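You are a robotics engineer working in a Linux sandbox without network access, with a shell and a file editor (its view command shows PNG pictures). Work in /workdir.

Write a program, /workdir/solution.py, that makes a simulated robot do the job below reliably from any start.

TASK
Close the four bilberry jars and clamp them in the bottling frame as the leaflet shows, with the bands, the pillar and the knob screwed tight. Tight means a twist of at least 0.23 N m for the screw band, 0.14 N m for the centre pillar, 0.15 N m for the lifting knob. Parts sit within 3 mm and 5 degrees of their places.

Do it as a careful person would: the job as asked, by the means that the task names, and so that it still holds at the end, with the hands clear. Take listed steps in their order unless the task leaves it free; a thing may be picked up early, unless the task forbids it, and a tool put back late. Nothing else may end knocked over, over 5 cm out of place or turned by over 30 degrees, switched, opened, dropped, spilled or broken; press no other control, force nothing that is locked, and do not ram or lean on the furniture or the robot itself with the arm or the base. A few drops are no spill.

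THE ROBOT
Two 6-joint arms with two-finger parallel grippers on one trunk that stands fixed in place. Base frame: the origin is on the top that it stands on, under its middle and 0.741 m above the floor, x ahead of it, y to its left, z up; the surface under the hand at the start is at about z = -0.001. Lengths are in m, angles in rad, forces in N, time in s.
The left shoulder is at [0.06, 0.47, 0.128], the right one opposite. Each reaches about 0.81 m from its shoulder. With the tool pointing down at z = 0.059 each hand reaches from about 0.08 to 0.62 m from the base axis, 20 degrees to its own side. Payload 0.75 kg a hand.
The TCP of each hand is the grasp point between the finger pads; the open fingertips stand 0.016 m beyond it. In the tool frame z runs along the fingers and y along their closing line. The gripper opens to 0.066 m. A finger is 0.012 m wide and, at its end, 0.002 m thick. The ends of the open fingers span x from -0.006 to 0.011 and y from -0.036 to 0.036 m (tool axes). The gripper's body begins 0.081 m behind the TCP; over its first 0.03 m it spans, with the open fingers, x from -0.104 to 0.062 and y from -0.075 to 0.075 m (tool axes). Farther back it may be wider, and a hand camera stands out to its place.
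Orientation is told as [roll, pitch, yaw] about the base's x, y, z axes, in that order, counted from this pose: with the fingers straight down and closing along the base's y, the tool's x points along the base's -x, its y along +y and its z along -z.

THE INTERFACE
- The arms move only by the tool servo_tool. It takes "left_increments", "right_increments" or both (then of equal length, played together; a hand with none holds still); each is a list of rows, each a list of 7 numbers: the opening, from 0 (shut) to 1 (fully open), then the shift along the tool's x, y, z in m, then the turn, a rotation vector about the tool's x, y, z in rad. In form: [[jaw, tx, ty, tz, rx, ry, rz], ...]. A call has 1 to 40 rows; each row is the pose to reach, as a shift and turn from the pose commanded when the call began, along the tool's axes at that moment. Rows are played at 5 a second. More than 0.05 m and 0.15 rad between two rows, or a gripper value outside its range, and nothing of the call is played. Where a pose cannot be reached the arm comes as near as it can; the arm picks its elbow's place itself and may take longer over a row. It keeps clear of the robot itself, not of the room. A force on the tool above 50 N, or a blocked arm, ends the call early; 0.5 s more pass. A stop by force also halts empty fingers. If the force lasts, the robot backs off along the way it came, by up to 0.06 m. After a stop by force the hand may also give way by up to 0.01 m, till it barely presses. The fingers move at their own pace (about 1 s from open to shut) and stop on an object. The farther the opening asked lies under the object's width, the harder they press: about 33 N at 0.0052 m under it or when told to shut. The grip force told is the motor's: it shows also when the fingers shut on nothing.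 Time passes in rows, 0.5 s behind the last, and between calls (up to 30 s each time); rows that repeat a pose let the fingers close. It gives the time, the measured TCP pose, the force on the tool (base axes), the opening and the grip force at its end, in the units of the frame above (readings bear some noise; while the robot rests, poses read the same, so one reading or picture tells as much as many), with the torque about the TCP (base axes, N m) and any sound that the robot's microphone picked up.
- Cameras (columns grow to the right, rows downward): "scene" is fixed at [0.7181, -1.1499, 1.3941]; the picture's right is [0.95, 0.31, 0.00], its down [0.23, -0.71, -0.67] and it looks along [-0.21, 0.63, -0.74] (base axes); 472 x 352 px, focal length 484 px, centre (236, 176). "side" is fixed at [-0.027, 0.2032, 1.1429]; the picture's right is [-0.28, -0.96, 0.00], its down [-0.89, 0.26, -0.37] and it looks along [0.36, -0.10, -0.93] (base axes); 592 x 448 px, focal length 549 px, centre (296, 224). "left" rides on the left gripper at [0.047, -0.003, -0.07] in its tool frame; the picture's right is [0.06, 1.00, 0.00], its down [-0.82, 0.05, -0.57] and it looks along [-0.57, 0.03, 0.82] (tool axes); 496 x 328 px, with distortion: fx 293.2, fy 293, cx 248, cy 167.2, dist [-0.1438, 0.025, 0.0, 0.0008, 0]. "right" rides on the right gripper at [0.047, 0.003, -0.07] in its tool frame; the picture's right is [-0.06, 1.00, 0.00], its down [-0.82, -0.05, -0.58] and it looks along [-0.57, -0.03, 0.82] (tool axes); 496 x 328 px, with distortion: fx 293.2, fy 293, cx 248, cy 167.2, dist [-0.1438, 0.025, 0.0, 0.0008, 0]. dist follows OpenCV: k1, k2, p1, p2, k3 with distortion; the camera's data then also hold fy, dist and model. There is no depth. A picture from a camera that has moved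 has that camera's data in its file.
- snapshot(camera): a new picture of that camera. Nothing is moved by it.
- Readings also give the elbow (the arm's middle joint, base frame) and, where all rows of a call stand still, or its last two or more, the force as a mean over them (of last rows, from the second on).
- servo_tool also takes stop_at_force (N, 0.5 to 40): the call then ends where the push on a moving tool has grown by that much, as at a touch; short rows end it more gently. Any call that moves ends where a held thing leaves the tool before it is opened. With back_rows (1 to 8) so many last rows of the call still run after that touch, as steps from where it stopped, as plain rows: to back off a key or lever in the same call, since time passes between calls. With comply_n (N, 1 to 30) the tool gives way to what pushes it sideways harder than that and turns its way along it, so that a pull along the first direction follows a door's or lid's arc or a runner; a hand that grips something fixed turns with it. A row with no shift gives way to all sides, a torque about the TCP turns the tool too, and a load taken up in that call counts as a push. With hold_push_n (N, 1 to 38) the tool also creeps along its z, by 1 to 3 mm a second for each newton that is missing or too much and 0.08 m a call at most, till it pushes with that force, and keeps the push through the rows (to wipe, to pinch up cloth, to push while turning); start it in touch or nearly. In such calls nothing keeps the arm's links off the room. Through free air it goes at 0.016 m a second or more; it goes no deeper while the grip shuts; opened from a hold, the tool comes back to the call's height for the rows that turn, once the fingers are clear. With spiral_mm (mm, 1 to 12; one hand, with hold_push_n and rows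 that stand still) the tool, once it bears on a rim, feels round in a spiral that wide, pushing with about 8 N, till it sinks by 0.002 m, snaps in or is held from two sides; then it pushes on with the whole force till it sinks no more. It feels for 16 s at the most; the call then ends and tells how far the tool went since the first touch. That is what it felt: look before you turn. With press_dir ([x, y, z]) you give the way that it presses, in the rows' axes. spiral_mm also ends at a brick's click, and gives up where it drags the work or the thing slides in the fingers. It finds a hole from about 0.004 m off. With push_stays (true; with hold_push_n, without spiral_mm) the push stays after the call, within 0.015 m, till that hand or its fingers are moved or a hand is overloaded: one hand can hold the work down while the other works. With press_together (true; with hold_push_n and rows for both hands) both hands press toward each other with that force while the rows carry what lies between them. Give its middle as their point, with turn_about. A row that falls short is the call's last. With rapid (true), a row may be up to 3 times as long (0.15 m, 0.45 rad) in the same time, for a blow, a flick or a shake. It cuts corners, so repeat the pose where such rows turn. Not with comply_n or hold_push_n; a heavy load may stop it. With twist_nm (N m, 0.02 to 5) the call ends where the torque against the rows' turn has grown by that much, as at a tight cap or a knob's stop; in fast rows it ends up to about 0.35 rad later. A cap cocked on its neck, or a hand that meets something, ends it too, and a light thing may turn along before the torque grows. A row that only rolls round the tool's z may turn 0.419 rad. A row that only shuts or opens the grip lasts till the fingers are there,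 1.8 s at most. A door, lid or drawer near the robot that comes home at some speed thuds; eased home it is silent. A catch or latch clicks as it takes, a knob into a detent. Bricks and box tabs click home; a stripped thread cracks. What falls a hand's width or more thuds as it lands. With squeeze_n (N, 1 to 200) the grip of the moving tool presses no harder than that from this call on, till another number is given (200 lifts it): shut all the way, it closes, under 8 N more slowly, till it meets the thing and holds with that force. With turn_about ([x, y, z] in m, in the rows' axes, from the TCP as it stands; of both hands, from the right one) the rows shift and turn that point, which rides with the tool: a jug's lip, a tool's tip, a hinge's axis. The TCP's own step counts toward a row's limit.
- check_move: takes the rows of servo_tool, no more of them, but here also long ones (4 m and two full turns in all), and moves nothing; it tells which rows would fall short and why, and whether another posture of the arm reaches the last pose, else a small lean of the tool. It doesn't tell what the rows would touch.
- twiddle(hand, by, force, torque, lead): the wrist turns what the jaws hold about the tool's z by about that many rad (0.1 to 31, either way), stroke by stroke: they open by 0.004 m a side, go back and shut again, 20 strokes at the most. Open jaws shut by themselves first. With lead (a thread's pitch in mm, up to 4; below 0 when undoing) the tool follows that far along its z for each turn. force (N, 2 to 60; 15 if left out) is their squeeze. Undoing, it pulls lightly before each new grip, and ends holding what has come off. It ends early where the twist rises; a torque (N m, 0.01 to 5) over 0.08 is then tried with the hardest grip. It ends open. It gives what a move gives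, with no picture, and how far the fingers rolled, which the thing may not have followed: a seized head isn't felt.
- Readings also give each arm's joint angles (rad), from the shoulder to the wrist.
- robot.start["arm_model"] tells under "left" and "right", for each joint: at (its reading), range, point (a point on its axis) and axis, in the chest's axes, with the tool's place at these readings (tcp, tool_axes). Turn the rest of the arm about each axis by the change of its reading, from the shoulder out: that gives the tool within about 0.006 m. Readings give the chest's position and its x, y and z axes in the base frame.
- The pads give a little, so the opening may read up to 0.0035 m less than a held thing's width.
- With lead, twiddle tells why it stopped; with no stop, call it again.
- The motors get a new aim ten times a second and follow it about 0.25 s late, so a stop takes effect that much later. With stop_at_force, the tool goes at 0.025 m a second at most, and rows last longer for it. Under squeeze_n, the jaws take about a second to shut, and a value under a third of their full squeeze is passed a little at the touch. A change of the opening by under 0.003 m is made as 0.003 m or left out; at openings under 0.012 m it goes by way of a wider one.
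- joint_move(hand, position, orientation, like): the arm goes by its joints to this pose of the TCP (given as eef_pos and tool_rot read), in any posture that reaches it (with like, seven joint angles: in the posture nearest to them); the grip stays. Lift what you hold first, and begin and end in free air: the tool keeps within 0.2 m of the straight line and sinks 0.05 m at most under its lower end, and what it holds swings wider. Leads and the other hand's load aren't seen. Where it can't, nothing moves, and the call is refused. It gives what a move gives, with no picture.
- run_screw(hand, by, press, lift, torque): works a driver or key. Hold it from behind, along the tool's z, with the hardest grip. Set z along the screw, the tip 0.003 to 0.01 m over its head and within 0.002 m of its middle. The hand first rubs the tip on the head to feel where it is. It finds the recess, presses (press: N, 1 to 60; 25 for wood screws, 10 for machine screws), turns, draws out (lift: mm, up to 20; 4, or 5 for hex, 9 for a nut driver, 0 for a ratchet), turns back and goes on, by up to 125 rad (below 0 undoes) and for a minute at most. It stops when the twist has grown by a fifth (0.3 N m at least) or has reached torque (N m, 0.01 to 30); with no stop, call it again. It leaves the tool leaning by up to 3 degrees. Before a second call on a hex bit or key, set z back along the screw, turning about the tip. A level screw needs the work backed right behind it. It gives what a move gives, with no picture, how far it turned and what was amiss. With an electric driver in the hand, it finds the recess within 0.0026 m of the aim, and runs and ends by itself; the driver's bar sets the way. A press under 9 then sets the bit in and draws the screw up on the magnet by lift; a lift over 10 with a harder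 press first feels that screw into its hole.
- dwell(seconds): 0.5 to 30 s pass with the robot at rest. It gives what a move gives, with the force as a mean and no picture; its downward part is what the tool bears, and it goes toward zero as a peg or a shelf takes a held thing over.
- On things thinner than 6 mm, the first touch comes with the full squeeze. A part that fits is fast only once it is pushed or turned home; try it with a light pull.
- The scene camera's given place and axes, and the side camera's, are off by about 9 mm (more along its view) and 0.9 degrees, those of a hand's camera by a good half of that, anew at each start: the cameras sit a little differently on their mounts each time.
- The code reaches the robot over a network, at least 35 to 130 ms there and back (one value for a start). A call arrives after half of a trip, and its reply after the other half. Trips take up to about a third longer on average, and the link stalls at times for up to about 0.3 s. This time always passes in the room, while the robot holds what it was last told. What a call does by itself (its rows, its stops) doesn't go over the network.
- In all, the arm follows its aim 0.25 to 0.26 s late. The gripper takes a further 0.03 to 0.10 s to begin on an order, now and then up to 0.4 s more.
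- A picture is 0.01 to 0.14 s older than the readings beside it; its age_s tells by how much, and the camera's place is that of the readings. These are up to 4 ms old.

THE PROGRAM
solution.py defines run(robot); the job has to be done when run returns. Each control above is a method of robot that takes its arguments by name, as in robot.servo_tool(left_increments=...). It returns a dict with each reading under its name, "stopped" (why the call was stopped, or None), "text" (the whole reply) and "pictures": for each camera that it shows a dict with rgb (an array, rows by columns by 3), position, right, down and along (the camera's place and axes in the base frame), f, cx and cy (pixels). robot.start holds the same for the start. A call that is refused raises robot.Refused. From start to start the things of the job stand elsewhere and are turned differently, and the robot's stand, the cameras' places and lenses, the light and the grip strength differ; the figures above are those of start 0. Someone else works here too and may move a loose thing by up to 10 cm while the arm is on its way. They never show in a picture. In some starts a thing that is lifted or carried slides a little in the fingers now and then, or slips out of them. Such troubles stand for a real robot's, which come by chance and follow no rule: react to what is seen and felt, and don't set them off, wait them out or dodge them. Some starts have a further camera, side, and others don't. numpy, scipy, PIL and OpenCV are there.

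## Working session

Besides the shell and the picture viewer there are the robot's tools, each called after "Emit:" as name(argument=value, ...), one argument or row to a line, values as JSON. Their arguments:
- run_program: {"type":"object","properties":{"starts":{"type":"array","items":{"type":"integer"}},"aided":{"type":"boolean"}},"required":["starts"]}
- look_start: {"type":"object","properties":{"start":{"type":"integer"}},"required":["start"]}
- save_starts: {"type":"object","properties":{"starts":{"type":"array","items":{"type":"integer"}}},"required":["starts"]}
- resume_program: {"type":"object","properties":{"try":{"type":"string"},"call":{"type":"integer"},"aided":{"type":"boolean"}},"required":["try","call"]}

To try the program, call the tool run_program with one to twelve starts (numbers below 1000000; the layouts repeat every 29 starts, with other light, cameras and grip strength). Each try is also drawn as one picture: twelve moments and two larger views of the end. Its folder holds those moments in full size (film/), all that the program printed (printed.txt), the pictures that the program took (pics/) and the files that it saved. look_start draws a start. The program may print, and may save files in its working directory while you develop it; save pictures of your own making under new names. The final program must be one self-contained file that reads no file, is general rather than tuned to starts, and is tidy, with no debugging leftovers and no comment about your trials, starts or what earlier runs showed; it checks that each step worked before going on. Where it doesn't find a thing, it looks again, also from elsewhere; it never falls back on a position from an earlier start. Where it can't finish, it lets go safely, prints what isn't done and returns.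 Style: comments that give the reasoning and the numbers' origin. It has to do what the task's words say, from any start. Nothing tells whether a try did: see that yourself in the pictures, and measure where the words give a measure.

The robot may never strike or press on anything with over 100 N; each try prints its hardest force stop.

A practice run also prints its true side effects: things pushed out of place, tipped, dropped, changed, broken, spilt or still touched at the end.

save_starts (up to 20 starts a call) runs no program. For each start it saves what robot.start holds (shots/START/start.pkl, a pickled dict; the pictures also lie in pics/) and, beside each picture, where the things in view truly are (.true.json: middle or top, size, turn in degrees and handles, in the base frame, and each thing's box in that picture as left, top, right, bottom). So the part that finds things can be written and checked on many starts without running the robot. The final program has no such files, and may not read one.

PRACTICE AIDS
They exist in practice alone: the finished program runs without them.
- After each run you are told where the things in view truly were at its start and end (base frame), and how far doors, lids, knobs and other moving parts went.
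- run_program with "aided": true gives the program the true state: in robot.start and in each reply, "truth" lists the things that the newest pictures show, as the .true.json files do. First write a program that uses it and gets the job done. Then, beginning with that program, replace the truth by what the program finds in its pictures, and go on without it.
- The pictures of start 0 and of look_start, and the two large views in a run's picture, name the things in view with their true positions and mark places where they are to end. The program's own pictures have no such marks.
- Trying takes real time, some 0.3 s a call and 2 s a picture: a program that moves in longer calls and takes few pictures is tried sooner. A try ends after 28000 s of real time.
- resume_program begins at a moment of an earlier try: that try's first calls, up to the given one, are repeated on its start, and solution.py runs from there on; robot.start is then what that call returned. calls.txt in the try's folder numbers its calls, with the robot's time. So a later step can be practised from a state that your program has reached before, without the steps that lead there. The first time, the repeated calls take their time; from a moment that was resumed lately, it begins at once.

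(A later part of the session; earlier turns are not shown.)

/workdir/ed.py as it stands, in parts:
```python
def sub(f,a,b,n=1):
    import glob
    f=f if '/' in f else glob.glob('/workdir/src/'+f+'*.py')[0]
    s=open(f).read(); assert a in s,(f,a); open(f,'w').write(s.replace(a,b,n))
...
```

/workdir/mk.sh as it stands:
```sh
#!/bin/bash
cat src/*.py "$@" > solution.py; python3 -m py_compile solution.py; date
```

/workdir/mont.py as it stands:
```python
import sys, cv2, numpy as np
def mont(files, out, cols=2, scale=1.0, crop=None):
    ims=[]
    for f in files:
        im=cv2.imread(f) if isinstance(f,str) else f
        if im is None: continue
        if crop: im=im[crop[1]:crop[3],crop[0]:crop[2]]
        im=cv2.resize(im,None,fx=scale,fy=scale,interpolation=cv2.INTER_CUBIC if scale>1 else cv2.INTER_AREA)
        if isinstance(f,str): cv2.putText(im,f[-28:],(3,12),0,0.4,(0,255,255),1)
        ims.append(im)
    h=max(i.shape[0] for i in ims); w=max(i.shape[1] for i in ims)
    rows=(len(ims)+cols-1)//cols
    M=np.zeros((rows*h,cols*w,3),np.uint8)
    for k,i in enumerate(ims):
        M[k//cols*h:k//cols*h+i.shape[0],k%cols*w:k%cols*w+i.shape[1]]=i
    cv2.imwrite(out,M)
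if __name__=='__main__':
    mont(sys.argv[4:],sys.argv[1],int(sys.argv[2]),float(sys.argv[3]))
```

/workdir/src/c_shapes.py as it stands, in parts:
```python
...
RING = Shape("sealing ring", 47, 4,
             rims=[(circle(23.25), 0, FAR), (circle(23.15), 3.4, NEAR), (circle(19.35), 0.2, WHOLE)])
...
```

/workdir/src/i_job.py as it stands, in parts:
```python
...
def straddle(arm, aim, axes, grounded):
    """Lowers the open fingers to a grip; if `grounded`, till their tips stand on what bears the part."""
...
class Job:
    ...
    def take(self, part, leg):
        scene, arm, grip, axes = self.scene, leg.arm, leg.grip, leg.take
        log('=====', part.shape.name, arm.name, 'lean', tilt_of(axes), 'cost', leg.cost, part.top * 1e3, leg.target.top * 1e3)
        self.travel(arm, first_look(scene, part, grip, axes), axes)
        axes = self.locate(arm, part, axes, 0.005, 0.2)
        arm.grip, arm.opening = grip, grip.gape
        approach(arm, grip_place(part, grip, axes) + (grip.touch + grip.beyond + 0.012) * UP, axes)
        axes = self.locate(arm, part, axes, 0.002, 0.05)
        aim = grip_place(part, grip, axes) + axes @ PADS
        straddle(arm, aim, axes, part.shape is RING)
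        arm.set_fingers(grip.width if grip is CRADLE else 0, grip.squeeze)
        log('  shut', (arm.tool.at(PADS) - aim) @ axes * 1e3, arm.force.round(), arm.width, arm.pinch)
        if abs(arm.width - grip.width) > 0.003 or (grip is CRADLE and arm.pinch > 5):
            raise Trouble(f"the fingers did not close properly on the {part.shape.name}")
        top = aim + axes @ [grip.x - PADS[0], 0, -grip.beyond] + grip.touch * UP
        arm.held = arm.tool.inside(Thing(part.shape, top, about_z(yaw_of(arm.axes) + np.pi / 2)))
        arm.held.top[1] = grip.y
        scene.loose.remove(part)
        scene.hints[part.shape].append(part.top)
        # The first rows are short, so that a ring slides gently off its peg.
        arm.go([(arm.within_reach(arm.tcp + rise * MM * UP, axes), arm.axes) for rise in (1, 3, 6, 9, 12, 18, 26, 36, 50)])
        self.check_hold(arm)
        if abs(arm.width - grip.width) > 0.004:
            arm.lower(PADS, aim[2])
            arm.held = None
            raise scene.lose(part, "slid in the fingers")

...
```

```bash
cd /workdir && sed -n 20,80p x/dev.py; cat x/full.py x/r.py lr ed.py; sed -n 1,22p lab.py; ls runs | tail -40; df -h . | tail -1
```

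```text
    def __init__(s,robot):
        s._r=robot; s.start=robot.start; s.Refused=robot.Refused; s.f=open('calls.pkl','wb'); s.n=0; s.last=robot.start; _pk.dump(('start',{},robot.start),s.f); _R[0]=s
    def __getattr__(s,k):
        def f(**kw):
            s.n+=1
            try: r=getattr(s._r,k)(**kw)
            except s.Refused as e:
                _pk.dump((k,kw,{'refused':str(e)}),s.f); s.f.flush(); log('REFUSED',k,e); raise
            _pk.dump((k,kw,r),s.f); s.f.flush(); s.last=r
            ex=[l for l in r['text'].split('\n') if not l.startswith(('left_','right_','chest','time','taken','truth')) and 'joints allow' not in l and 'stops so far' not in l]
            if ex or r['stopped']: log('   [%s]'%k,' '.join(ex).replace('; the commanded pose is now the measured one',''),'| STOP' if r['stopped'] else '')
            return r
        return f
_SHAPES={s.name:s for s in (FRAME,JAR,RING,DISC,BAND,PILLAR,PLATE,KNOB,RACK,SPOT,*ARM_BASE,TRUNK_FOOT)}
class _P(_pk.Pickler):
    def persistent_id(s,o):
        if isinstance(o,Rec): return 'robot'
        if isinstance(o,Shape): return o.name
        if isinstance(o,type) and globals().get(o.__name__) is o: return 'class '+o.__name__
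class _U(_pk.Unpickler):
    def persistent_load(s,p): return _R[0] if p=='robot' else globals()[p[6:]] if p.startswith('class ') else _SHAPES[p]
def save(job):
    with open('job%d.pkl'%_R[0].n,'wb') as f: _P(f).dump(job)
    log('SAVED')
def restore(robot,run,call):
    Rec(robot).n=call
    return _U(open('/workdir/runs/%s/job%d.pkl'%(run,call),'rb')).load()
def resume(robot,*states):
    Rec(robot); best=None
    for run,call in states:
        job=_U(open('/workdir/runs/%s/job%d.pkl'%(run,call),'rb')).load()
        d=sum(norm(a.angles-a.links.angles(robot.start[a.name+'_joint angles'])) for a in job.arms)
        if not best or d<best[0]: best=(d,job,run,call)
    _R[0].n=best[3]; log('RESUMED',best[2],best[0]); return best[1],best[2]
def true(name,near):
    T=[t for t in _R[0].last.get('truth') or [] if t['name']==name]
    return min(T,key=lambda t:norm(np.array(t['centre'])-near)) if T else dict(centre=[0,0,0],tilt=-1,yaw=0,foot_top_z=[0,0])
def in_hand(txt,a,sh):
    t=true(sh.name,a.tcp); log('   HAND',txt,(np.array(t['centre'])-a.tcp)@a.axes*1e3,'tilt',t['tilt'],'lean %.0f'%np.degrees(np.arccos(np.clip(-a.axes[2,2],-1,1))),'w',a.width,a.grip)
JARS=[('011_start0',111),('011_start1',109),('011_start26',113)]
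def state(T):
    n='bilberry jar' if T.shape is JAR else T.shape.name; t=true(n,T.top); f=true('bottling frame',T.top); b=true('bilberry jar',T.top) if T.shape in (RING,DISC,BAND) else dict(centre=T.top,foot_top_z=f['foot_top_z'][:1]*2) if T.shape is JAR else dict(centre=f['centre'],foot_top_z=f['foot_top_z'][:1]*2)
    d=(np.array(t['centre'])-b['centre'])[:2]*1e3
    return '| TRUE '+('off %.0f top %.0f tilt %d'%(norm(d),(t['foot_top_z'][1]-b['foot_top_z'][1])*1e3,t['tilt']) if norm(d)<40 else '?')+' fr %d %s'%(f['yaw'],(np.array(f['centre'][:2])*1e3).round())
def midway(robot,run,saved,call,name):
    Rec(robot).n=call; job=_U(open('/workdir/runs/%s/job%d.pkl'%(run,saved),'rb')).load(); log('RESUMED')
    for a in job.arms: a.read(robot.start); a.command,a.command_known=a.read_pose,False
    job.busy=job.arms[name=='right']; return job,job.busy
def which(robot):
    for s in range(40):
        d=_pk.load(open('/workdir/shots/%d/start.pkl'%s,'rb'))
        if all(norm(np.array(d[k])-robot.start[k])<.002 for k in('left_eef_pos','right_eef_pos')): return s
def overtighten(arm,torque,_t=tighten):
    if not _t(arm,torque): return False
    for by,n in ((-.01,22),(.015,45)):
        T=[]
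        for i in range(n):
            arm.roll(by,.01); T.append('%.3f:%.2f'%(arm.angles[5],arm.twist))
        log('OVER',arm.pinch,' '.join(T))
    return True
def work(job,first=False,upto=None):
    try:
        if first: job.survey(); save(job)
        job.assemble()
        log('DONE')
    except Exception as e:
        log('FATAL',_tb.format_exc())
    try: job.free_hand(); job.park()
    except Exception as e: log('FATAL2',_tb.format_exc())
def run(robot): work(Job(Rec(robot)),True)
#!/bin/bash
# lr RUN : per start, one-line digest
for d in runs/$1*; do python3 - $d <<'P'
import sys,re
o=[]; L=open(sys.argv[1]+'/log.txt').read().split('\n'); st=0
for k,l in enumerate(L):
    n=l[:4].strip()
    if 'STIR' in l: st+=1
    if 'PUT' in l:
        w=l.split(' | ')[0].split()[-1]; o.append({'pillar':'I'}.get(w,w[0].upper())+'s'*st); st=0
    if 'TROUBLE' in l: o.append('[%s %s]'%(n,re.sub('the |sealing |glass |screw |bottling ','',l.split('TROUBLE ')[1])[:50])); st=0
    if 'SEARCH' in l: o.append('?' if 'False' in l else '??')
    for w in('BINDS','REGRIP','WEDGED'):
        if w in l: o.append(w.lower()+n)
    if 'DONE' in l: o.append('DONE '+n)
    if 'FATAL' in l: o.append('FATAL '+n+' '+next((x for x in L[k+1:] if x and x[0]!=' '),'')[-90:])
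print(sys.argv[1].split('start')[1],' '.join(o))
P
done
def sub(f,a,b,n=1):
    import glob
    f=f if '/' in f else glob.glob('/workdir/src/'+f+'*.py')[0]
    s=open(f).read(); assert a in s,(f,a); open(f,'w').write(s.replace(a,b,n))
def between(f,a,b,new):
    import glob
    f=f if '/' in f else glob.glob('/workdir/src/'+f+'*.py')[0]
    s=open(f).read(); i=s.index(a); j=s.index(b,i) if b else len(s); open(f,'w').write(s[:i]+new+s[j:])
# offline helpers
import glob,pickle,json,time,sys,os
exec(''.join(open(f).read() for f in sorted(glob.glob('/workdir/src/*.py'))))
from calls import load
from mont import mont
np.set_printoptions(precision=2,suppress=True,linewidth=200)
class Fake:
    def __init__(s,start): s.start=start
RUNS={**{s:f'008_start{s}' for s in (0,1,3,5,8,11,14,17,20,22,25,26)},2:'007_start2',27:'007_start27'}
def views_of(run):
    L=load(run); rb=Fake(L[0][2]); arms={n:Arm(rb,n) for n in('left','right')}; V=[]
    for k,kw,r in L[1:]:
        if k=='snapshot':
            v=View(arms[kw['camera']],r['pictures'][kw['camera']]); v.rgb=r['pictures'][kw['camera']]['rgb']; v.truth=r.get('truth'); V.append(v)
        elif 'left_eef_pos' in r:
            for a in arms.values(): a.read(r)
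    return list(arms.values()),V
def old_views():
    rb=Fake(pickle.load(open('shots/1/start.pkl','rb'))); arms={n:Arm(rb,n) for n in('left','right')}; V=[]
    for l in pickle.load(open('runs/004_start1/log.pkl','rb')):
        if l.get('pic') is None: continue
        a=arms[l['n']]; a.angles=a.links.angles(np.insert(l['q'],2,0)); a.read_pose=(np.array(l['p']),np.array(l['R'])); a.width=l['w']
040_start10
040_start12
040_start15
040_start16
040_start18
040_start19
040_start21
040_start23
040_start4
040_start5
040_start6
040_start9
041_start67
041_start85
042_start1
042_start2
043_start114
043_start61
043_start66
043_start69
043_start72
043_start73
043_start74
043_start81
043_start82
043_start83
043_start84
043_start86
044_start100
044_start104
044_start105
044_start87
044_start88
044_start89
044_start91
044_start92
044_start93
044_start94
044_start97
044_start99
/dev/vda        252G  8.5G   73G  11% /
```

```bash
cd /workdir && python3 - <<'E'
from ed import *
sub('i',"        straddle(arm, aim, axes, part.shape is RING)\n","        # A ring is too low for a grip by sight alone; but on a jar there is nothing to stand on.\n        straddle(arm, aim, axes, part.shape is RING and part.top[2] < scene.frame.top[2] + 0.01)\n")
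sub('i',"if abs(arm.width - grip.width) > 0.003 or (grip","if abs(arm.width - grip.width) > min(0.003, grip.width / 2) or (grip")
E
./mk.sh x/dev.py x/full.py x/r.py; for r in 040 041 042 043 044; do echo $r; ./lr $r; done
```

```text
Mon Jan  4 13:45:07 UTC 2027
040
10 ? J J Jss J R R R R ? ? ? D D D D B B B B Is P K DONE 976
12 ? J J [125 jar slipped out of fingers] ? J Jss R R R R D D D [532 fingers did not close properly on disc] [546 disc slipped out of fingers] ? [567 fingers did not close properly on disc] [581 fingers did not close properly on disc] [595 fingers did not close properly on disc] D B B B B Is P Ks DONE 1088
15 ? FATAL 48 ValueError: operands could not be broadcast together with shapes (4,1) (275,450) 
16 [61 left arm did not get through: stopped in row 9 (le] FATAL 63 at 50 N (the readings are from after the stop); the commanded pose is now the measured one
18 J Jsss [120 fingers did not close properly on jar] [134 fingers did not close properly on jar] J J R R R R D D D D B B B B I P K DONE 997
19 J J J J R R R R D D D D B B B B I P K DONE 964
21 J J J J R wedged240 wedged243 wedged246 wedged249 R R R [398 disc slipped out of fingers] ? [423 disc slipped out of fingers] ? [438 disc is not where it was] ? [456 fingers did not close properly on disc] [468 fingers did not close properly on disc] [483 fingers did not close properly on disc] [495 fingers did not close properly on disc] [508 fingers did not close properly on disc] [521 fingers did not close properly on disc] [534 fingers did not close properly on disc] [547 fingers did not close properly on disc] FATAL 547 <run_path>.Trouble: the fingers did not close properly on the glass disc
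23 J [108 jar is not where it was] ? J J [197 jar does not go in] ? J [280 ring slipped out of fingers] ? ? ? R R R [533 fingers did not close properly on ring] [548 fingers did not close properly on ring] [554 ring needs another grip] [558 ring needs another grip] [573 fingers did not close properly on ring] [589 fingers did not close properly on ring] [604 fingers did not close properly on ring] [610 ring needs another grip] [622 fingers did not close properly on ring] [636 fingers did not close properly on ring] FATAL 636 <run_path>.Trouble: the fingers did not close properly on the sealing ring
4 Jsss J Js J R R R R D D D D B B [731 band does not go in] ? B B I P [1004 lifting knob does not show in fingers] ? [1032 lifting knob does not show in fingers] ? [1061 lifting knob does not show in fingers] ? [1090 lifting knob does not show in fingers] ? K DONE 1183
5 J R D
6 J J J J [227 ring sits askew] [229 ring needs another grip] R [336 ring sits askew] [340 ring needs another grip] R R R D D D D B B B B I P Ksss DONE 1101
9 [50 left arm did not get through: out of reach] [52 left arm did not get through: out of reach] [54 left arm did not get through: out of reach] [56 left arm did not get through: out of reach] [58 left arm did not get through: out of reach] [60 left arm did not get through: out of reach] [62 left arm did not get through: out of reach] [64 left arm did not get through: out of reach] [66 left arm did not get through: out of reach] [68 left arm did not get through: out of reach] [70 left arm did not get through: out of reach] FATAL 70 <run_path>.Trouble: the left arm did not get through: out of reach
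041
67 J J J Js R R R R D D D D B B B Bss I P Ks DONE 931
85 ? ? ? ? ? J Jss J J R R R R D ? ? D D [601 left arm did not get through: out of reach] FATAL 609 <run_path>.Trouble: the left arm did not get through: out of reach FATAL 617 <run_path>.Trouble: the left arm did not get through: out of reach
042
043
114 ? ? J J J J R R R wedged358 R D D D D Bs Bs B Bs I P K DONE 1023
61 [51 jar is not where it was] ? Js J Js J R R R R D D D D B B B B I P K DONE 932
66 Js J J J R [269 ring sits askew] R R R D D D [556 disc sits askew] D B Bs B Bs I P K DONE 1119
69 J [82 jar is not where it was] ? J J J R R R [348 fingers did not close properly on ring] R D D D D B B B Bss I Ps K DONE 1043
72 J J J J R R R wedged358 R D D D D B Bs B B I P Ks DONE 1000
73 ? J J J J [186 fingers did not close properly on ring] R R R [363 fingers did not close properly on ring] R D D [501 disc sits askew] D Ds B B [723 band is not where it was] FATAL 724 <run_path>.Trouble: the screw band is not where it was
74 Jss J J J R R R R D D D D B B B B I P K DONE 955
81 J J J J R wedged259 R wedged314 R R D D D [515 disc sits askew] D B Bs Bss Bs Is P Ks DONE 1188
82 J J J [141 jar needs another grip] [164 jar does not go in] ? J R R R R D D D D B B Bs Bs I P K DONE 981
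83 ? J [88 jar is not where it was] ? Js J J R R R R D D D D B B B Bs I P K DONE 1063
84 [51 jar needs another grip] J J J J wedged193 R R R R D D D D B Bs B [794 band does not go in] ? B I P K DONE 1044
86 J Js J J R R [293 fingers did not close properly on ring] R R D D D D Bs B B B I P Ks DONE 1039
044
100 J J J J R R R R D D D D Bs B B B I Ps K DONE 923
104 J J [116 jar needs another grip] J J R R R R D D D D B B B B I P Ks DONE 962
105 J J [107 jar needs another grip] J J [177 fingers did not close properly on ring] R R R R D D D D B B B Bs I P Kss DONE 955
87 J J [114 jar is not where it was] ? J J R R R R D D D D B B B B I P K DONE 1030
88 J J J J R R R R D [416 disc is not where it was] ? D D D B B Bs Bs I P K DONE 977
89 J J J Js R R R R [404 disc is not where it was] ? D D D D B B B Bs Is P K DONE 957
91 J J J J R R R R D D D D B B B [715 band is not where it was] ? B I P K DONE 1014
92 J J J J R [244 ring is not where it was] ? R R R D D D D B B B B I P [930 lifting knob slipped out of fingers] ? ? ? ? ? FATAL 1015 <run_path>.Stuck: a lifting knob was not found
93 J J J J R R R R D D D D B B B B I P K DONE 995
94 Jss J J J R R [341 ring sits askew] [351 fingers did not close properly on ring] [367 fingers did not close properly on ring] [383 fingers did not close properly on ring] [420 ring is not where it was] ? R [488 ring is not where it was] ? ? [550 ring is not where it was] ? ? ? ? FATAL 624 <run_path>.Stuck: a sealing ring was not found
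97 Js J J J R [228 fingers did not close properly on ring] R R R D D D D Bs B B Bs I P K DONE 942
99 J J J J R R R R D D D D B B B B I P Ksss DONE 952Traceback (most recent call last):
  File "<stdin>", line 2, in <module>
FileNotFoundError: [Errno 2] No such file or directory: 'runs/042_start1/log.txt'
Traceback (most recent call last):
  File "<stdin>", line 2, in <module>
FileNotFoundError: [Errno 2] No such file or directory: 'runs/042_start2/log.txt'
```

Emit:
run_program(
  starts=[135,136,137,138,121,123,116,118,125,128,142,143],
  aided=true,
)

```text
start 135: the program ran to its end; ended at 1960 s after 1000 calls; force stops 0; side effects: none; picture: runs/045_start135/film.png
truly, at the start (base frame, m): bottling frame middle [0.318, 0.051, 0.02], turned -79.0 degrees; bilberry jar middle [0.106, 0.032, 0.037], turned -140.0 degrees; sealing ring middle [0.305, -0.105, 0.023], turned -81.0 degrees; glass disc middle [0.548, -0.157, 0.003], turned 21.0 degrees; bilberry jar middle [0.087, 0.237, 0.037], turned -114.0 degrees; sealing ring middle [0.379, -0.093, 0.023], turned -81.0 degrees; glass disc middle [0.13, -0.051, 0.003], turned 43.0 degrees; bilberry jar middle [0.455, 0.145, 0.037], turned 79.0 degrees; sealing ring middle [0.452, -0.082, 0.023], turned -81.0 degrees; glass disc middle [0.193, -0.281, 0.003], turned 113.0 degrees; bilberry jar middle [0.18, 0.197, 0.037], turned -86.0 degrees; sealing ring middle [0.525, -0.071, 0.023], turned -81.0 degrees; glass disc middle [0.509, -0.296, 0.003], turned -89.0 degrees; keeper plate middle [0.36, 0.575, 0.008], turned 170.0 degrees; screw band middle [0.276, -0.379, 0.007], turned 3.0 degrees; screw band middle [0.552, -0.367, 0.007], turned 9.0 degrees
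truly, at the end (base frame, m): bottling frame middle [0.318, 0.051, 0.02], turned -79.0 degrees; bilberry jar middle [0.273, -0.015, 0.044], turned -80.0 degrees; sealing ring middle [0.252, 0.096, 0.084], turned -162.0 degrees; glass disc middle [0.253, 0.096, 0.084], turned 17.0 degrees; bilberry jar middle [0.362, 0.117, 0.044], turned -81.0 degrees; sealing ring middle [0.383, 0.007, 0.084], turned -22.0 degrees; glass disc middle [0.362, 0.117, 0.084], turned 55.0 degrees; bilberry jar middle [0.384, 0.006, 0.044], turned 10.0 degrees; sealing ring middle [0.274, -0.015, 0.084], turned -38.0 degrees; glass disc middle [0.274, -0.015, 0.084], turned 110.0 degrees; bilberry jar middle [0.252, 0.096, 0.044], turned -81.0 degrees; sealing ring middle [0.362, 0.116, 0.084], turned -177.0 degrees; glass disc middle [0.383, 0.006, 0.084], turned -46.0 degrees; keeper plate middle [0.318, 0.051, 0.105], turned 81.0 degrees; screw band middle [0.273, -0.015, 0.083], turned 23.0 degrees; screw band middle [0.252, 0.096, 0.083], turned 59.0 degrees

start 136: the program ran to its end; ended at 1975 s after 980 calls; force stops 0; side effects: none; picture: runs/045_start136/film.png
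truly, at the start (base frame, m): bottling frame middle [0.326, 0.009, 0.02], turned -100.0 degrees; bilberry jar middle [0.317, 0.253, 0.037], turned -52.0 degrees; sealing ring middle [0.27, -0.171, 0.023], turned -92.0 degrees; glass disc middle [0.115, 0.006, 0.003], turned -76.0 degrees; bilberry jar middle [0.513, 0.328, 0.037], turned -18.0 degrees; sealing ring middle [0.344, -0.174, 0.023], turned -92.0 degrees; glass disc middle [0.29, -0.265, 0.003], turned 177.0 degrees; bilberry jar middle [0.507, 0.025, 0.037], turned -84.0 degrees; sealing ring middle [0.418, -0.176, 0.023], turned -92.0 degrees; glass disc middle [0.297, -0.386, 0.003], turned 146.0 degrees; bilberry jar middle [0.548, 0.173, 0.037], turned -61.0 degrees; sealing ring middle [0.492, -0.179, 0.023], turned -92.0 degrees; glass disc middle [0.638, -0.314, 0.003], turned -1.0 degrees; keeper plate middle [0.333, 0.463, 0.008], turned 177.0 degrees; screw band middle [0.177, -0.172, 0.007], turned 152.0 degrees; screw band middle [0.457, -0.474, 0.007], turned 133.0 degrees
truly, at the end (base frame, m): bottling frame middle [0.325, 0.01, 0.02], turned -100.0 degrees; bilberry jar middle [0.28, 0.075, 0.044], turned -101.0 degrees; sealing ring middle [0.261, -0.036, 0.083], turned -20.0 degrees; glass disc middle [0.389, 0.055, 0.084], turned -35.0 degrees; bilberry jar middle [0.39, 0.055, 0.044], turned -11.0 degrees; sealing ring middle [0.28, 0.075, 0.083], turned -4.0 degrees; glass disc middle [0.37, -0.056, 0.084], turned 168.0 degrees; bilberry jar middle [0.37, -0.055, 0.044], turned -101.0 degrees; sealing ring middle [0.371, -0.055, 0.083], turned -19.0 degrees; glass disc middle [0.26, -0.036, 0.084], turned -170.0 degrees; bilberry jar middle [0.26, -0.036, 0.044], turned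 -101.0 degrees; sealing ring middle [0.39, 0.055, 0.083], turned -139.0 degrees; glass disc middle [0.28, 0.075, 0.084], turned 44.0 degrees; keeper plate middle [0.325, 0.009, 0.105], turned 159.0 degrees; screw band middle [0.26, -0.036, 0.082], turned 175.0 degrees; screw band middle [0.28, 0.075, 0.082], turned -144.0 degrees

start 137: the program ran to its end; ended at 2168 s after 1024 calls; force stops 0; side effects: none; picture: runs/045_start137/film.png
truly, at the start (base frame, m): bottling frame middle [0.261, 0.158, 0.015], turned -99.0 degrees; bilberry jar middle [0.257, 0.457, 0.032], turned -94.0 degrees; sealing ring middle [0.216, 0.007, 0.018], turned -103.0 degrees; glass disc middle [0.426, 0.031, -0.002], turned -93.0 degrees; bilberry jar middle [0.474, 0.212, 0.032], turned -127.0 degrees; sealing ring middle [0.288, -0.01, 0.018], turned -103.0 degrees; glass disc middle [0.381, -0.234, -0.002], turned 73.0 degrees; bilberry jar middle [0.353, 0.348, 0.032], turned 103.0 degrees; sealing ring middle [0.36, -0.027, 0.018], turned -103.0 degrees; glass disc middle [0.291, -0.221, -0.002], turned 64.0 degrees; bilberry jar middle [0.442, 0.437, 0.032], turned -63.0 degrees; sealing ring middle [0.432, -0.044, 0.018], turned -103.0 degrees; glass disc middle [0.56, -0.283, -0.002], turned -113.0 degrees; keeper plate middle [0.364, 0.643, 0.003], turned -111.0 degrees; screw band middle [0.106, -0.04, 0.002], turned -177.0 degrees; screw band middle [0.116, -0.179, 0.002], turned 119.0 degrees
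truly, at the end (base frame, m): bottling frame middle [0.261, 0.158, 0.015], turned -99.0 degrees; bilberry jar middle [0.325, 0.205, 0.039], turned -100.0 degrees; sealing ring middle [0.325, 0.205, 0.078], turned -123.0 degrees; glass disc middle [0.324, 0.205, 0.079], turned -37.0 degrees; bilberry jar middle [0.307, 0.094, 0.039], turned -101.0 degrees; sealing ring middle [0.214, 0.222, 0.078], turned -152.0 degrees; glass disc middle [0.215, 0.222, 0.079], turned 142.0 degrees; bilberry jar middle [0.197, 0.111, 0.039], turned -11.0 degrees; sealing ring middle [0.308, 0.095, 0.078], turned -137.0 degrees; glass disc middle [0.307, 0.095, 0.079], turned 70.0 degrees; bilberry jar middle [0.214, 0.222, 0.039], turned 169.0 degrees; sealing ring middle [0.197, 0.112, 0.078], turned -168.0 degrees; glass disc middle [0.197, 0.112, 0.079], turned -28.0 degrees; keeper plate middle [0.261, 0.158, 0.1], turned 111.0 degrees; screw band middle [0.214, 0.222, 0.077], turned -6.0 degrees; screw band middle [0.307, 0.094, 0.077], turned 145.0 degrees

start 138: the program ran to its end; ended at 953 s after 518 calls; force stops 0; side effects: none; picture: runs/045_start138/film.png
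truly, at the start (base frame, m): bottling frame middle [0.373, 0.03, 0.017], turned -94.0 degrees; bilberry jar middle [0.166, 0.078, 0.035], turned 36.0 degrees; sealing ring middle [0.323, -0.142, 0.02], turned -90.0 degrees; glass disc middle [0.181, -0.028, 0.0], turned -107.0 degrees; bilberry jar middle [0.28, 0.303, 0.035], turned -34.0 degrees; sealing ring middle [0.397, -0.141, 0.02], turned -90.0 degrees; glass disc middle [0.367, -0.22, 0.0], turned 107.0 degrees; bilberry jar middle [0.504, 0.243, 0.035], turned 14.0 degrees; sealing ring middle [0.471, -0.141, 0.02], turned -90.0 degrees; glass disc middle [0.576, -0.22, 0.0], turned -111.0 degrees; bilberry jar middle [0.415, 0.247, 0.035], turned -6.0 degrees; sealing ring middle [0.545, -0.141, 0.02], turned -90.0 degrees; glass disc middle [0.554, 0.042, 0.0], turned 94.0 degrees; keeper plate middle [0.435, 0.518, 0.005], turned 73.0 degrees; screw band middle [0.256, -0.369, 0.004], turned 68.0 degrees; screw band middle [0.096, -0.063, 0.004], turned 5.0 degrees
truly, at the end (base frame, m): bottling frame middle [0.373, 0.031, 0.017], turned -94.0 degrees; bilberry jar middle [0.425, -0.029, 0.042], turned -4.0 degrees; sealing ring middle [0.32, 0.09, 0.081], turned 16.0 degrees; glass disc middle [0.181, -0.028, 0.0], turned -107.0 degrees; bilberry jar middle [0.32, 0.09, 0.042], turned -94.0 degrees; sealing ring middle [0.313, -0.021, 0.081], turned -25.0 degrees; glass disc middle [0.367, -0.22, 0.0], turned 107.0 degrees; bilberry jar middle [0.312, -0.021, 0.042], turned -94.0 degrees; sealing ring middle [0.425, -0.029, 0.081], turned -15.0 degrees; glass disc middle [0.576, -0.22, 0.0], turned -111.0 degrees; bilberry jar middle [0.433, 0.082, 0.042], turned -4.0 degrees; sealing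 ring middle [0.439, 0.134, 0.016], turned -34.0 degrees; glass disc middle [0.554, 0.042, 0.0], turned 94.0 degrees; keeper plate middle [0.435, 0.518, 0.005], turned 73.0 degrees; screw band middle [0.256, -0.369, 0.004], turned 68.0 degrees; screw band middle [0.096, -0.063, 0.004], turned 5.0 degrees

start 121: the program ran to its end; ended at 2254 s after 1037 calls; force stops 0; side effects: none; picture: runs/045_start121/film.png
truly, at the start (base frame, m): bottling frame middle [0.293, 0.127, 0.015], turned -95.0 degrees; bilberry jar middle [0.117, 0.165, 0.033], turned 148.0 degrees; sealing ring middle [0.221, -0.027, 0.018], turned -93.0 degrees; glass disc middle [0.522, -0.207, -0.002], turned 57.0 degrees; bilberry jar middle [0.334, 0.405, 0.033], turned 160.0 degrees; sealing ring middle [0.295, -0.031, 0.018], turned -93.0 degrees; glass disc middle [0.265, -0.114, -0.002], turned 140.0 degrees; bilberry jar middle [0.131, -0.06, 0.033], turned 126.0 degrees; sealing ring middle [0.369, -0.035, 0.018], turned -93.0 degrees; glass disc middle [0.332, -0.339, -0.002], turned 1.0 degrees; bilberry jar middle [0.404, 0.321, 0.033], turned 90.0 degrees; sealing ring middle [0.443, -0.039, 0.018], turned -93.0 degrees; glass disc middle [0.278, -0.249, -0.002], turned -2.0 degrees; keeper plate middle [0.321, 0.606, 0.003], turned -132.0 degrees; screw band middle [0.449, -0.335, 0.002], turned -58.0 degrees; screw band middle [0.158, -0.187, 0.002], turned -45.0 degrees
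truly, at the end (base frame, m): bottling frame middle [0.293, 0.128, 0.015], turned -95.0 degrees; bilberry jar middle [0.344, 0.067, 0.04], turned 174.0 degrees; sealing ring middle [0.353, 0.178, 0.079], turned -154.0 degrees; glass disc middle [0.241, 0.188, 0.08], turned 121.0 degrees; bilberry jar middle [0.233, 0.076, 0.04], turned 84.0 degrees; sealing ring middle [0.242, 0.188, 0.079], turned -156.0 degrees; glass disc middle [0.353, 0.179, 0.08], turned 152.0 degrees; bilberry jar middle [0.242, 0.188, 0.04], turned 86.0 degrees; sealing ring middle [0.232, 0.076, 0.079], turned -131.0 degrees; glass disc middle [0.233, 0.076, 0.08], turned 44.0 degrees; bilberry jar middle [0.353, 0.179, 0.04], turned 84.0 degrees; sealing ring middle [0.344, 0.067, 0.079], turned 85.0 degrees; glass disc middle [0.345, 0.068, 0.08], turned 9.0 degrees; keeper plate middle [0.292, 0.127, 0.101], turned 100.0 degrees; screw band middle [0.344, 0.067, 0.078], turned 37.0 degrees; screw band middle [0.233, 0.076, 0.078], turned -28.0 degrees

start 123: the program ran to its end; ended at 2049 s after 997 calls; force stops 0; side effects: none; picture: runs/045_start123/film.png
truly, at the start (base frame, m): bottling frame middle [0.321, -0.019, 0.022], turned -82.0 degrees; bilberry jar middle [0.1, 0.241, 0.039], turned 43.0 degrees; sealing ring middle [0.296, -0.191, 0.025], turned -78.0 degrees; glass disc middle [0.427, -0.424, 0.005], turned -169.0 degrees; bilberry jar middle [0.132, 0.073, 0.039], turned 168.0 degrees; sealing ring middle [0.368, -0.175, 0.025], turned -78.0 degrees; glass disc middle [0.526, -0.36, 0.005], turned -5.0 degrees; bilberry jar middle [0.489, 0.014, 0.039], turned 20.0 degrees; sealing ring middle [0.441, -0.159, 0.025], turned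 -78.0 degrees; glass disc middle [0.117, -0.098, 0.005], turned 155.0 degrees; bilberry jar middle [0.33, 0.216, 0.039], turned -51.0 degrees; sealing ring middle [0.513, -0.144, 0.025], turned -78.0 degrees; glass disc middle [0.507, -0.276, 0.005], turned -94.0 degrees; keeper plate middle [0.326, 0.395, 0.01], turned 91.0 degrees; screw band middle [0.396, -0.28, 0.009], turned -77.0 degrees; screw band middle [0.152, -0.211, 0.009], turned -89.0 degrees
truly, at the end (base frame, m): bottling frame middle [0.322, -0.016, 0.022], turned -82.0 degrees; bilberry jar middle [0.258, 0.032, 0.046], turned 8.0 degrees; sealing ring middle [0.258, 0.032, 0.085], turned 25.0 degrees; glass disc middle [0.274, -0.079, 0.086], turned -128.0 degrees; bilberry jar middle [0.385, -0.063, 0.046], turned 97.0 degrees; sealing ring middle [0.274, -0.08, 0.085], turned 33.0 degrees; glass disc middle [0.385, -0.064, 0.086], turned 25.0 degrees; bilberry jar middle [0.274, -0.079, 0.046], turned 7.0 degrees; sealing ring middle [0.385, -0.064, 0.085], turned 14.0 degrees; glass disc middle [0.368, 0.047, 0.086], turned -176.0 degrees; bilberry jar middle [0.369, 0.047, 0.046], turned -83.0 degrees; sealing ring middle [0.369, 0.047, 0.085], turned 131.0 degrees; glass disc middle [0.258, 0.031, 0.086], turned -50.0 degrees; keeper plate middle [0.322, -0.016, 0.107], turned 35.0 degrees; screw band middle [0.385, -0.063, 0.084], turned -70.0 degrees; screw band middle [0.274, -0.079, 0.084], turned -113.0 degrees

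start 116: the program ran to its end; ended at 2053 s after 991 calls; force stops 0; side effects: none; picture: runs/045_start116/film.png
truly, at the start (base frame, m): bottling frame middle [0.336, 0.044, 0.022], turned -77.0 degrees; bilberry jar middle [0.097, 0.101, 0.039], turned -65.0 degrees; sealing ring middle [0.311, -0.131, 0.025], turned -82.0 degrees; glass disc middle [0.398, -0.201, 0.005], turned -79.0 degrees; bilberry jar middle [0.37, 0.318, 0.039], turned 172.0 degrees; sealing ring middle [0.384, -0.12, 0.025], turned -82.0 degrees; glass disc middle [0.136, -0.07, 0.005], turned -42.0 degrees; bilberry jar middle [0.463, 0.28, 0.039], turned -136.0 degrees; sealing ring middle [0.458, -0.109, 0.025], turned -82.0 degrees; glass disc middle [0.35, -0.382, 0.005], turned -72.0 degrees; bilberry jar middle [0.172, 0.299, 0.039], turned -47.0 degrees; sealing ring middle [0.531, -0.099, 0.025], turned -82.0 degrees; glass disc middle [0.551, -0.341, 0.005], turned -145.0 degrees; keeper plate middle [0.283, 0.486, 0.01], turned 81.0 degrees; screw band middle [0.438, -0.327, 0.009], turned 119.0 degrees; screw band middle [0.172, -0.173, 0.009], turned -28.0 degrees
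truly, at the end (base frame, m): bottling frame middle [0.335, 0.044, 0.022], turned -77.0 degrees; bilberry jar middle [0.293, -0.023, 0.046], turned -77.0 degrees; sealing ring middle [0.377, 0.111, 0.086], turned 38.0 degrees; glass disc middle [0.293, -0.023, 0.086], turned -108.0 degrees; bilberry jar middle [0.268, 0.086, 0.046], turned 102.0 degrees; sealing ring middle [0.294, -0.023, 0.086], turned -38.0 degrees; glass disc middle [0.377, 0.112, 0.086], turned -15.0 degrees; bilberry jar middle [0.403, 0.002, 0.046], turned -167.0 degrees; sealing ring middle [0.404, 0.002, 0.086], turned -54.0 degrees; glass disc middle [0.404, 0.002, 0.086], turned -21.0 degrees; bilberry jar middle [0.377, 0.112, 0.046], turned -78.0 degrees; sealing ring middle [0.268, 0.086, 0.086], turned -168.0 degrees; glass disc middle [0.268, 0.086, 0.086], turned -71.0 degrees; keeper plate middle [0.336, 0.045, 0.107], turned 4.0 degrees; screw band middle [0.403, 0.002, 0.085], turned 139.0 degrees; screw band middle [0.293, -0.023, 0.085], turned -50.0 degrees

start 118: the program ran to its end; ended at 2006 s after 992 calls; force stops 0; side effects: none; picture: runs/045_start118/film.png
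truly, at the start (base frame, m): bottling frame middle [0.362, -0.022, 0.014], turned -75.0 degrees; bilberry jar middle [0.137, 0.062, 0.031], turned 15.0 degrees; sealing ring middle [0.324, -0.185, 0.017], turned -81.0 degrees; glass disc middle [0.223, -0.193, -0.003], turned -38.0 degrees; bilberry jar middle [0.421, 0.236, 0.031], turned 3.0 degrees; sealing ring middle [0.397, -0.174, 0.017], turned -81.0 degrees; glass disc middle [0.519, 0.018, -0.003], turned -141.0 degrees; bilberry jar middle [0.131, 0.181, 0.031], turned 29.0 degrees; sealing ring middle [0.47, -0.163, 0.017], turned -81.0 degrees; glass disc middle [0.149, -0.081, -0.003], turned 21.0 degrees; bilberry jar middle [0.263, 0.189, 0.031], turned 161.0 degrees; sealing ring middle [0.543, -0.151, 0.017], turned -81.0 degrees; glass disc middle [0.328, -0.292, -0.003], turned -149.0 degrees; keeper plate middle [0.26, 0.434, 0.002], turned 109.0 degrees; screw band middle [0.581, -0.427, 0.001], turned 65.0 degrees; screw band middle [0.482, -0.476, 0.001], turned -90.0 degrees
truly, at the end (base frame, m): bottling frame middle [0.36, -0.027, 0.014], turned -74.0 degrees; bilberry jar middle [0.429, -0.065, 0.038], turned -75.0 degrees; sealing ring middle [0.398, 0.043, 0.077], turned 44.0 degrees; glass disc middle [0.291, 0.012, 0.078], turned -39.0 degrees; bilberry jar middle [0.398, 0.043, 0.038], turned -74.0 degrees; sealing ring middle [0.291, 0.012, 0.077], turned -9.0 degrees; glass disc middle [0.398, 0.043, 0.078], turned -156.0 degrees; bilberry jar middle [0.321, -0.096, 0.038], turned 15.0 degrees; sealing ring middle [0.322, -0.096, 0.077], turned -50.0 degrees; glass disc middle [0.429, -0.065, 0.078], turned -11.0 degrees; bilberry jar middle [0.29, 0.012, 0.038], turned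 105.0 degrees; sealing ring middle [0.429, -0.065, 0.077], turned -23.0 degrees; glass disc middle [0.322, -0.096, 0.078], turned -118.0 degrees; keeper plate middle [0.359, -0.026, 0.099], turned 167.0 degrees; screw band middle [0.29, 0.012, 0.076], turned 118.0 degrees; screw band middle [0.429, -0.065, 0.076], turned -56.0 degrees

start 125: the program ran to its end; ended at 2001 s after 998 calls; force stops 0; side effects: none; picture: runs/045_start125/film.png
truly, at the start (base frame, m): bottling frame middle [0.314, 0.012, 0.022], turned -100.0 degrees; bilberry jar middle [0.102, 0.042, 0.04], turned -26.0 degrees; sealing ring middle [0.232, -0.125, 0.025], turned -101.0 degrees; glass disc middle [0.122, -0.066, 0.005], turned -58.0 degrees; bilberry jar middle [0.357, 0.255, 0.04], turned 126.0 degrees; sealing ring middle [0.304, -0.139, 0.025], turned -101.0 degrees; glass disc middle [0.107, -0.15, 0.005], turned 136.0 degrees; bilberry jar middle [0.49, 0.11, 0.04], turned 101.0 degrees; sealing ring middle [0.377, -0.153, 0.025], turned -101.0 degrees; glass disc middle [0.307, -0.393, 0.005], turned 152.0 degrees; bilberry jar middle [0.583, 0.316, 0.04], turned 166.0 degrees; sealing ring middle [0.45, -0.168, 0.025], turned -101.0 degrees; glass disc middle [0.482, -0.048, 0.005], turned -27.0 degrees; keeper plate middle [0.353, 0.434, 0.01], turned -100.0 degrees; screw band middle [0.035, -0.226, 0.009], turned 52.0 degrees; screw band middle [0.301, -0.263, 0.009], turned -180.0 degrees
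truly, at the end (base frame, m): bottling frame middle [0.313, 0.013, 0.022], turned -99.0 degrees; bilberry jar middle [0.36, -0.052, 0.047], turned -101.0 degrees; sealing ring middle [0.378, 0.059, 0.086], turned 149.0 degrees; glass disc middle [0.378, 0.06, 0.087], turned -43.0 degrees; bilberry jar middle [0.267, 0.077, 0.047], turned 80.0 degrees; sealing ring middle [0.249, -0.033, 0.086], turned -14.0 degrees; glass disc middle [0.36, -0.052, 0.087], turned 114.0 degrees; bilberry jar middle [0.378, 0.059, 0.047], turned 80.0 degrees; sealing ring middle [0.36, -0.052, 0.086], turned -38.0 degrees; glass disc middle [0.249, -0.034, 0.087], turned -149.0 degrees; bilberry jar middle [0.249, -0.033, 0.047], turned 79.0 degrees; sealing ring middle [0.268, 0.077, 0.086], turned 164.0 degrees; glass disc middle [0.268, 0.077, 0.087], turned -31.0 degrees; keeper plate middle [0.313, 0.013, 0.108], turned 170.0 degrees; screw band middle [0.36, -0.052, 0.085], turned 13.0 degrees; screw band middle [0.267, 0.077, 0.085], turned -142.0 degrees

start 128: the program ran to its end; ended at 2167 s after 1017 calls; force stops 0; side effects: none; picture: runs/045_start128/film.png
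truly, at the start (base frame, m): bottling frame middle [0.351, 0.031, 0.019], turned -91.0 degrees; bilberry jar middle [0.163, 0.129, 0.037], turned 81.0 degrees; sealing ring middle [0.309, -0.198, 0.022], turned -81.0 degrees; glass disc middle [0.534, -0.384, 0.002], turned 20.0 degrees; bilberry jar middle [0.175, 0.271, 0.037], turned -44.0 degrees; sealing ring middle [0.382, -0.186, 0.022], turned -81.0 degrees; glass disc middle [0.445, -0.435, 0.002], turned -48.0 degrees; bilberry jar middle [0.269, 0.193, 0.037], turned 170.0 degrees; sealing ring middle [0.455, -0.174, 0.022], turned -81.0 degrees; glass disc middle [0.181, -0.173, 0.002], turned -14.0 degrees; bilberry jar middle [0.567, 0.27, 0.037], turned 32.0 degrees; sealing ring middle [0.528, -0.162, 0.022], turned -81.0 degrees; glass disc middle [0.508, 0.025, 0.002], turned 29.0 degrees; keeper plate middle [0.292, 0.451, 0.007], turned -75.0 degrees; screw band middle [0.477, -0.297, 0.006], turned 163.0 degrees; screw band middle [0.145, -0.269, 0.006], turned -29.0 degrees
truly, at the end (base frame, m): bottling frame middle [0.35, 0.029, 0.019], turned -94.0 degrees; bilberry jar middle [0.29, -0.024, 0.044], turned 86.0 degrees; sealing ring middle [0.29, -0.024, 0.083], turned -26.0 degrees; glass disc middle [0.298, 0.087, 0.084], turned 77.0 degrees; bilberry jar middle [0.297, 0.088, 0.044], turned -95.0 degrees; sealing ring middle [0.402, -0.031, 0.083], turned -19.0 degrees; glass disc middle [0.291, -0.024, 0.084], turned 8.0 degrees; bilberry jar middle [0.409, 0.081, 0.044], turned 175.0 degrees; glass disc middle [0.401, -0.032, 0.084], turned -33.0 degrees; bilberry jar middle [0.402, -0.031, 0.044], turned -5.0 degrees; sealing ring middle [0.409, 0.081, 0.083], turned -178.0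 degrees; glass disc middle [0.409, 0.081, 0.084], turned 24.0 degrees; keeper plate middle [0.349, 0.029, 0.105], turned -151.0 degrees; screw band middle [0.297, 0.088, 0.082], turned -133.0 degrees; screw band middle [0.402, -0.031, 0.082], turned -55.0 degrees; screw band middle [0.29, -0.024, 0.082], turned -140.0 degrees

start 142: the program ran to its end; ended at 1905 s after 979 calls; force stops 0; side effects: none; picture: runs/045_start142/film.png
truly, at the start (base frame, m): bottling frame middle [0.39, 0.033, 0.021], turned -97.0 degrees; bilberry jar middle [0.197, 0.359, 0.038], turned -70.0 degrees; sealing ring middle [0.297, -0.14, 0.024], turned -87.0 degrees; glass disc middle [0.163, -0.336, 0.004], turned -143.0 degrees; bilberry jar middle [0.45, 0.225, 0.038], turned -116.0 degrees; sealing ring middle [0.371, -0.135, 0.024], turned -87.0 degrees; glass disc middle [0.079, -0.166, 0.004], turned -47.0 degrees; bilberry jar middle [0.145, 0.234, 0.038], turned -150.0 degrees; sealing ring middle [0.445, -0.131, 0.024], turned -87.0 degrees; glass disc middle [0.508, -0.218, 0.004], turned 86.0 degrees; bilberry jar middle [0.316, 0.216, 0.038], turned 113.0 degrees; sealing ring middle [0.519, -0.127, 0.024], turned -87.0 degrees; glass disc middle [0.228, -0.252, 0.004], turned 93.0 degrees; keeper plate middle [0.393, 0.438, 0.009], turned -64.0 degrees; screw band middle [0.165, -0.166, 0.008], turned 13.0 degrees; screw band middle [0.575, -0.289, 0.008], turned 82.0 degrees
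truly, at the end (base frame, m): bottling frame middle [0.389, 0.033, 0.021], turned -97.0 degrees; bilberry jar middle [0.438, -0.03, 0.045], turned 83.0 degrees; sealing ring middle [0.452, 0.081, 0.085], turned 28.0 degrees; glass disc middle [0.327, -0.015, 0.085], turned -114.0 degrees; bilberry jar middle [0.452, 0.082, 0.045], turned -98.0 degrees; sealing ring middle [0.34, 0.095, 0.085], turned 17.0 degrees; glass disc middle [0.453, 0.082, 0.085], turned -3.0 degrees; bilberry jar middle [0.327, -0.015, 0.045], turned 171.0 degrees; sealing ring middle [0.327, -0.015, 0.085], turned -27.0 degrees; glass disc middle [0.34, 0.095, 0.085], turned 99.0 degrees; bilberry jar middle [0.341, 0.096, 0.045], turned 82.0 degrees; sealing ring middle [0.439, -0.03, 0.085], turned 152.0 degrees; glass disc middle [0.438, -0.031, 0.085], turned 88.0 degrees; keeper plate middle [0.389, 0.034, 0.106], turned -138.0 degrees; screw band middle [0.327, -0.015, 0.084], turned -12.0 degrees; screw band middle [0.452, 0.082, 0.084], turned 156.0 degrees

start 143: the program ran to its end; ended at 2174 s after 1019 calls; force stops 0; side effects: none; picture: runs/045_start143/film.png
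truly, at the start (base frame, m): bottling frame middle [0.189, 0.164, 0.022], turned -104.0 degrees; bilberry jar middle [0.205, 0.437, 0.039], turned -119.0 degrees; sealing ring middle [0.112, 0.0, 0.025], turned -101.0 degrees; glass disc middle [-0.045, 0.098, 0.005], turned -7.0 degrees; bilberry jar middle [0.025, 0.171, 0.039], turned 179.0 degrees; sealing ring middle [0.185, -0.014, 0.025], turned -101.0 degrees; glass disc middle [-0.106, 0.037, 0.005], turned -14.0 degrees; bilberry jar middle [-0.058, 0.244, 0.039], turned 3.0 degrees; sealing ring middle [0.257, -0.027, 0.025], turned -101.0 degrees; glass disc middle [0.096, -0.137, 0.005], turned 156.0 degrees; bilberry jar middle [0.428, 0.354, 0.039], turned 73.0 degrees; sealing ring middle [0.33, -0.041, 0.025], turned -101.0 degrees; glass disc middle [0.149, -0.311, 0.005], turned -15.0 degrees; keeper plate middle [0.326, 0.646, 0.01], turned 63.0 degrees; screw band middle [-0.021, -0.181, 0.009], turned 77.0 degrees; screw band middle [0.15, -0.237, 0.009], turned 83.0 degrees
truly, at the end (base frame, m): bottling frame middle [0.186, 0.169, 0.022], turned -103.0 degrees; bilberry jar middle [0.253, 0.211, 0.046], turned -104.0 degrees; sealing ring middle [0.253, 0.211, 0.086], turned -116.0 degrees; glass disc middle [0.252, 0.212, 0.086], turned -107.0 degrees; bilberry jar middle [0.227, 0.102, 0.046], turned -104.0 degrees; sealing ring middle [0.118, 0.127, 0.086], turned -161.0 degrees; glass disc middle [0.145, 0.237, 0.086], turned 158.0 degrees; bilberry jar middle [0.144, 0.236, 0.046], turned -14.0 degrees; sealing ring middle [0.144, 0.236, 0.086], turned -175.0 degrees; glass disc middle [0.118, 0.128, 0.086], turned 155.0 degrees; bilberry jar middle [0.118, 0.128, 0.046],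 turned -14.0 degrees; sealing ring middle [0.227, 0.102, 0.086], turned 34.0 degrees; glass disc middle [0.227, 0.102, 0.086], turned 135.0 degrees; keeper plate middle [0.185, 0.17, 0.107], turned -80.0 degrees; screw band middle [0.253, 0.211, 0.085], turned 84.0 degrees; screw band middle [0.227, 0.102, 0.085], turned 135.0 degrees
```

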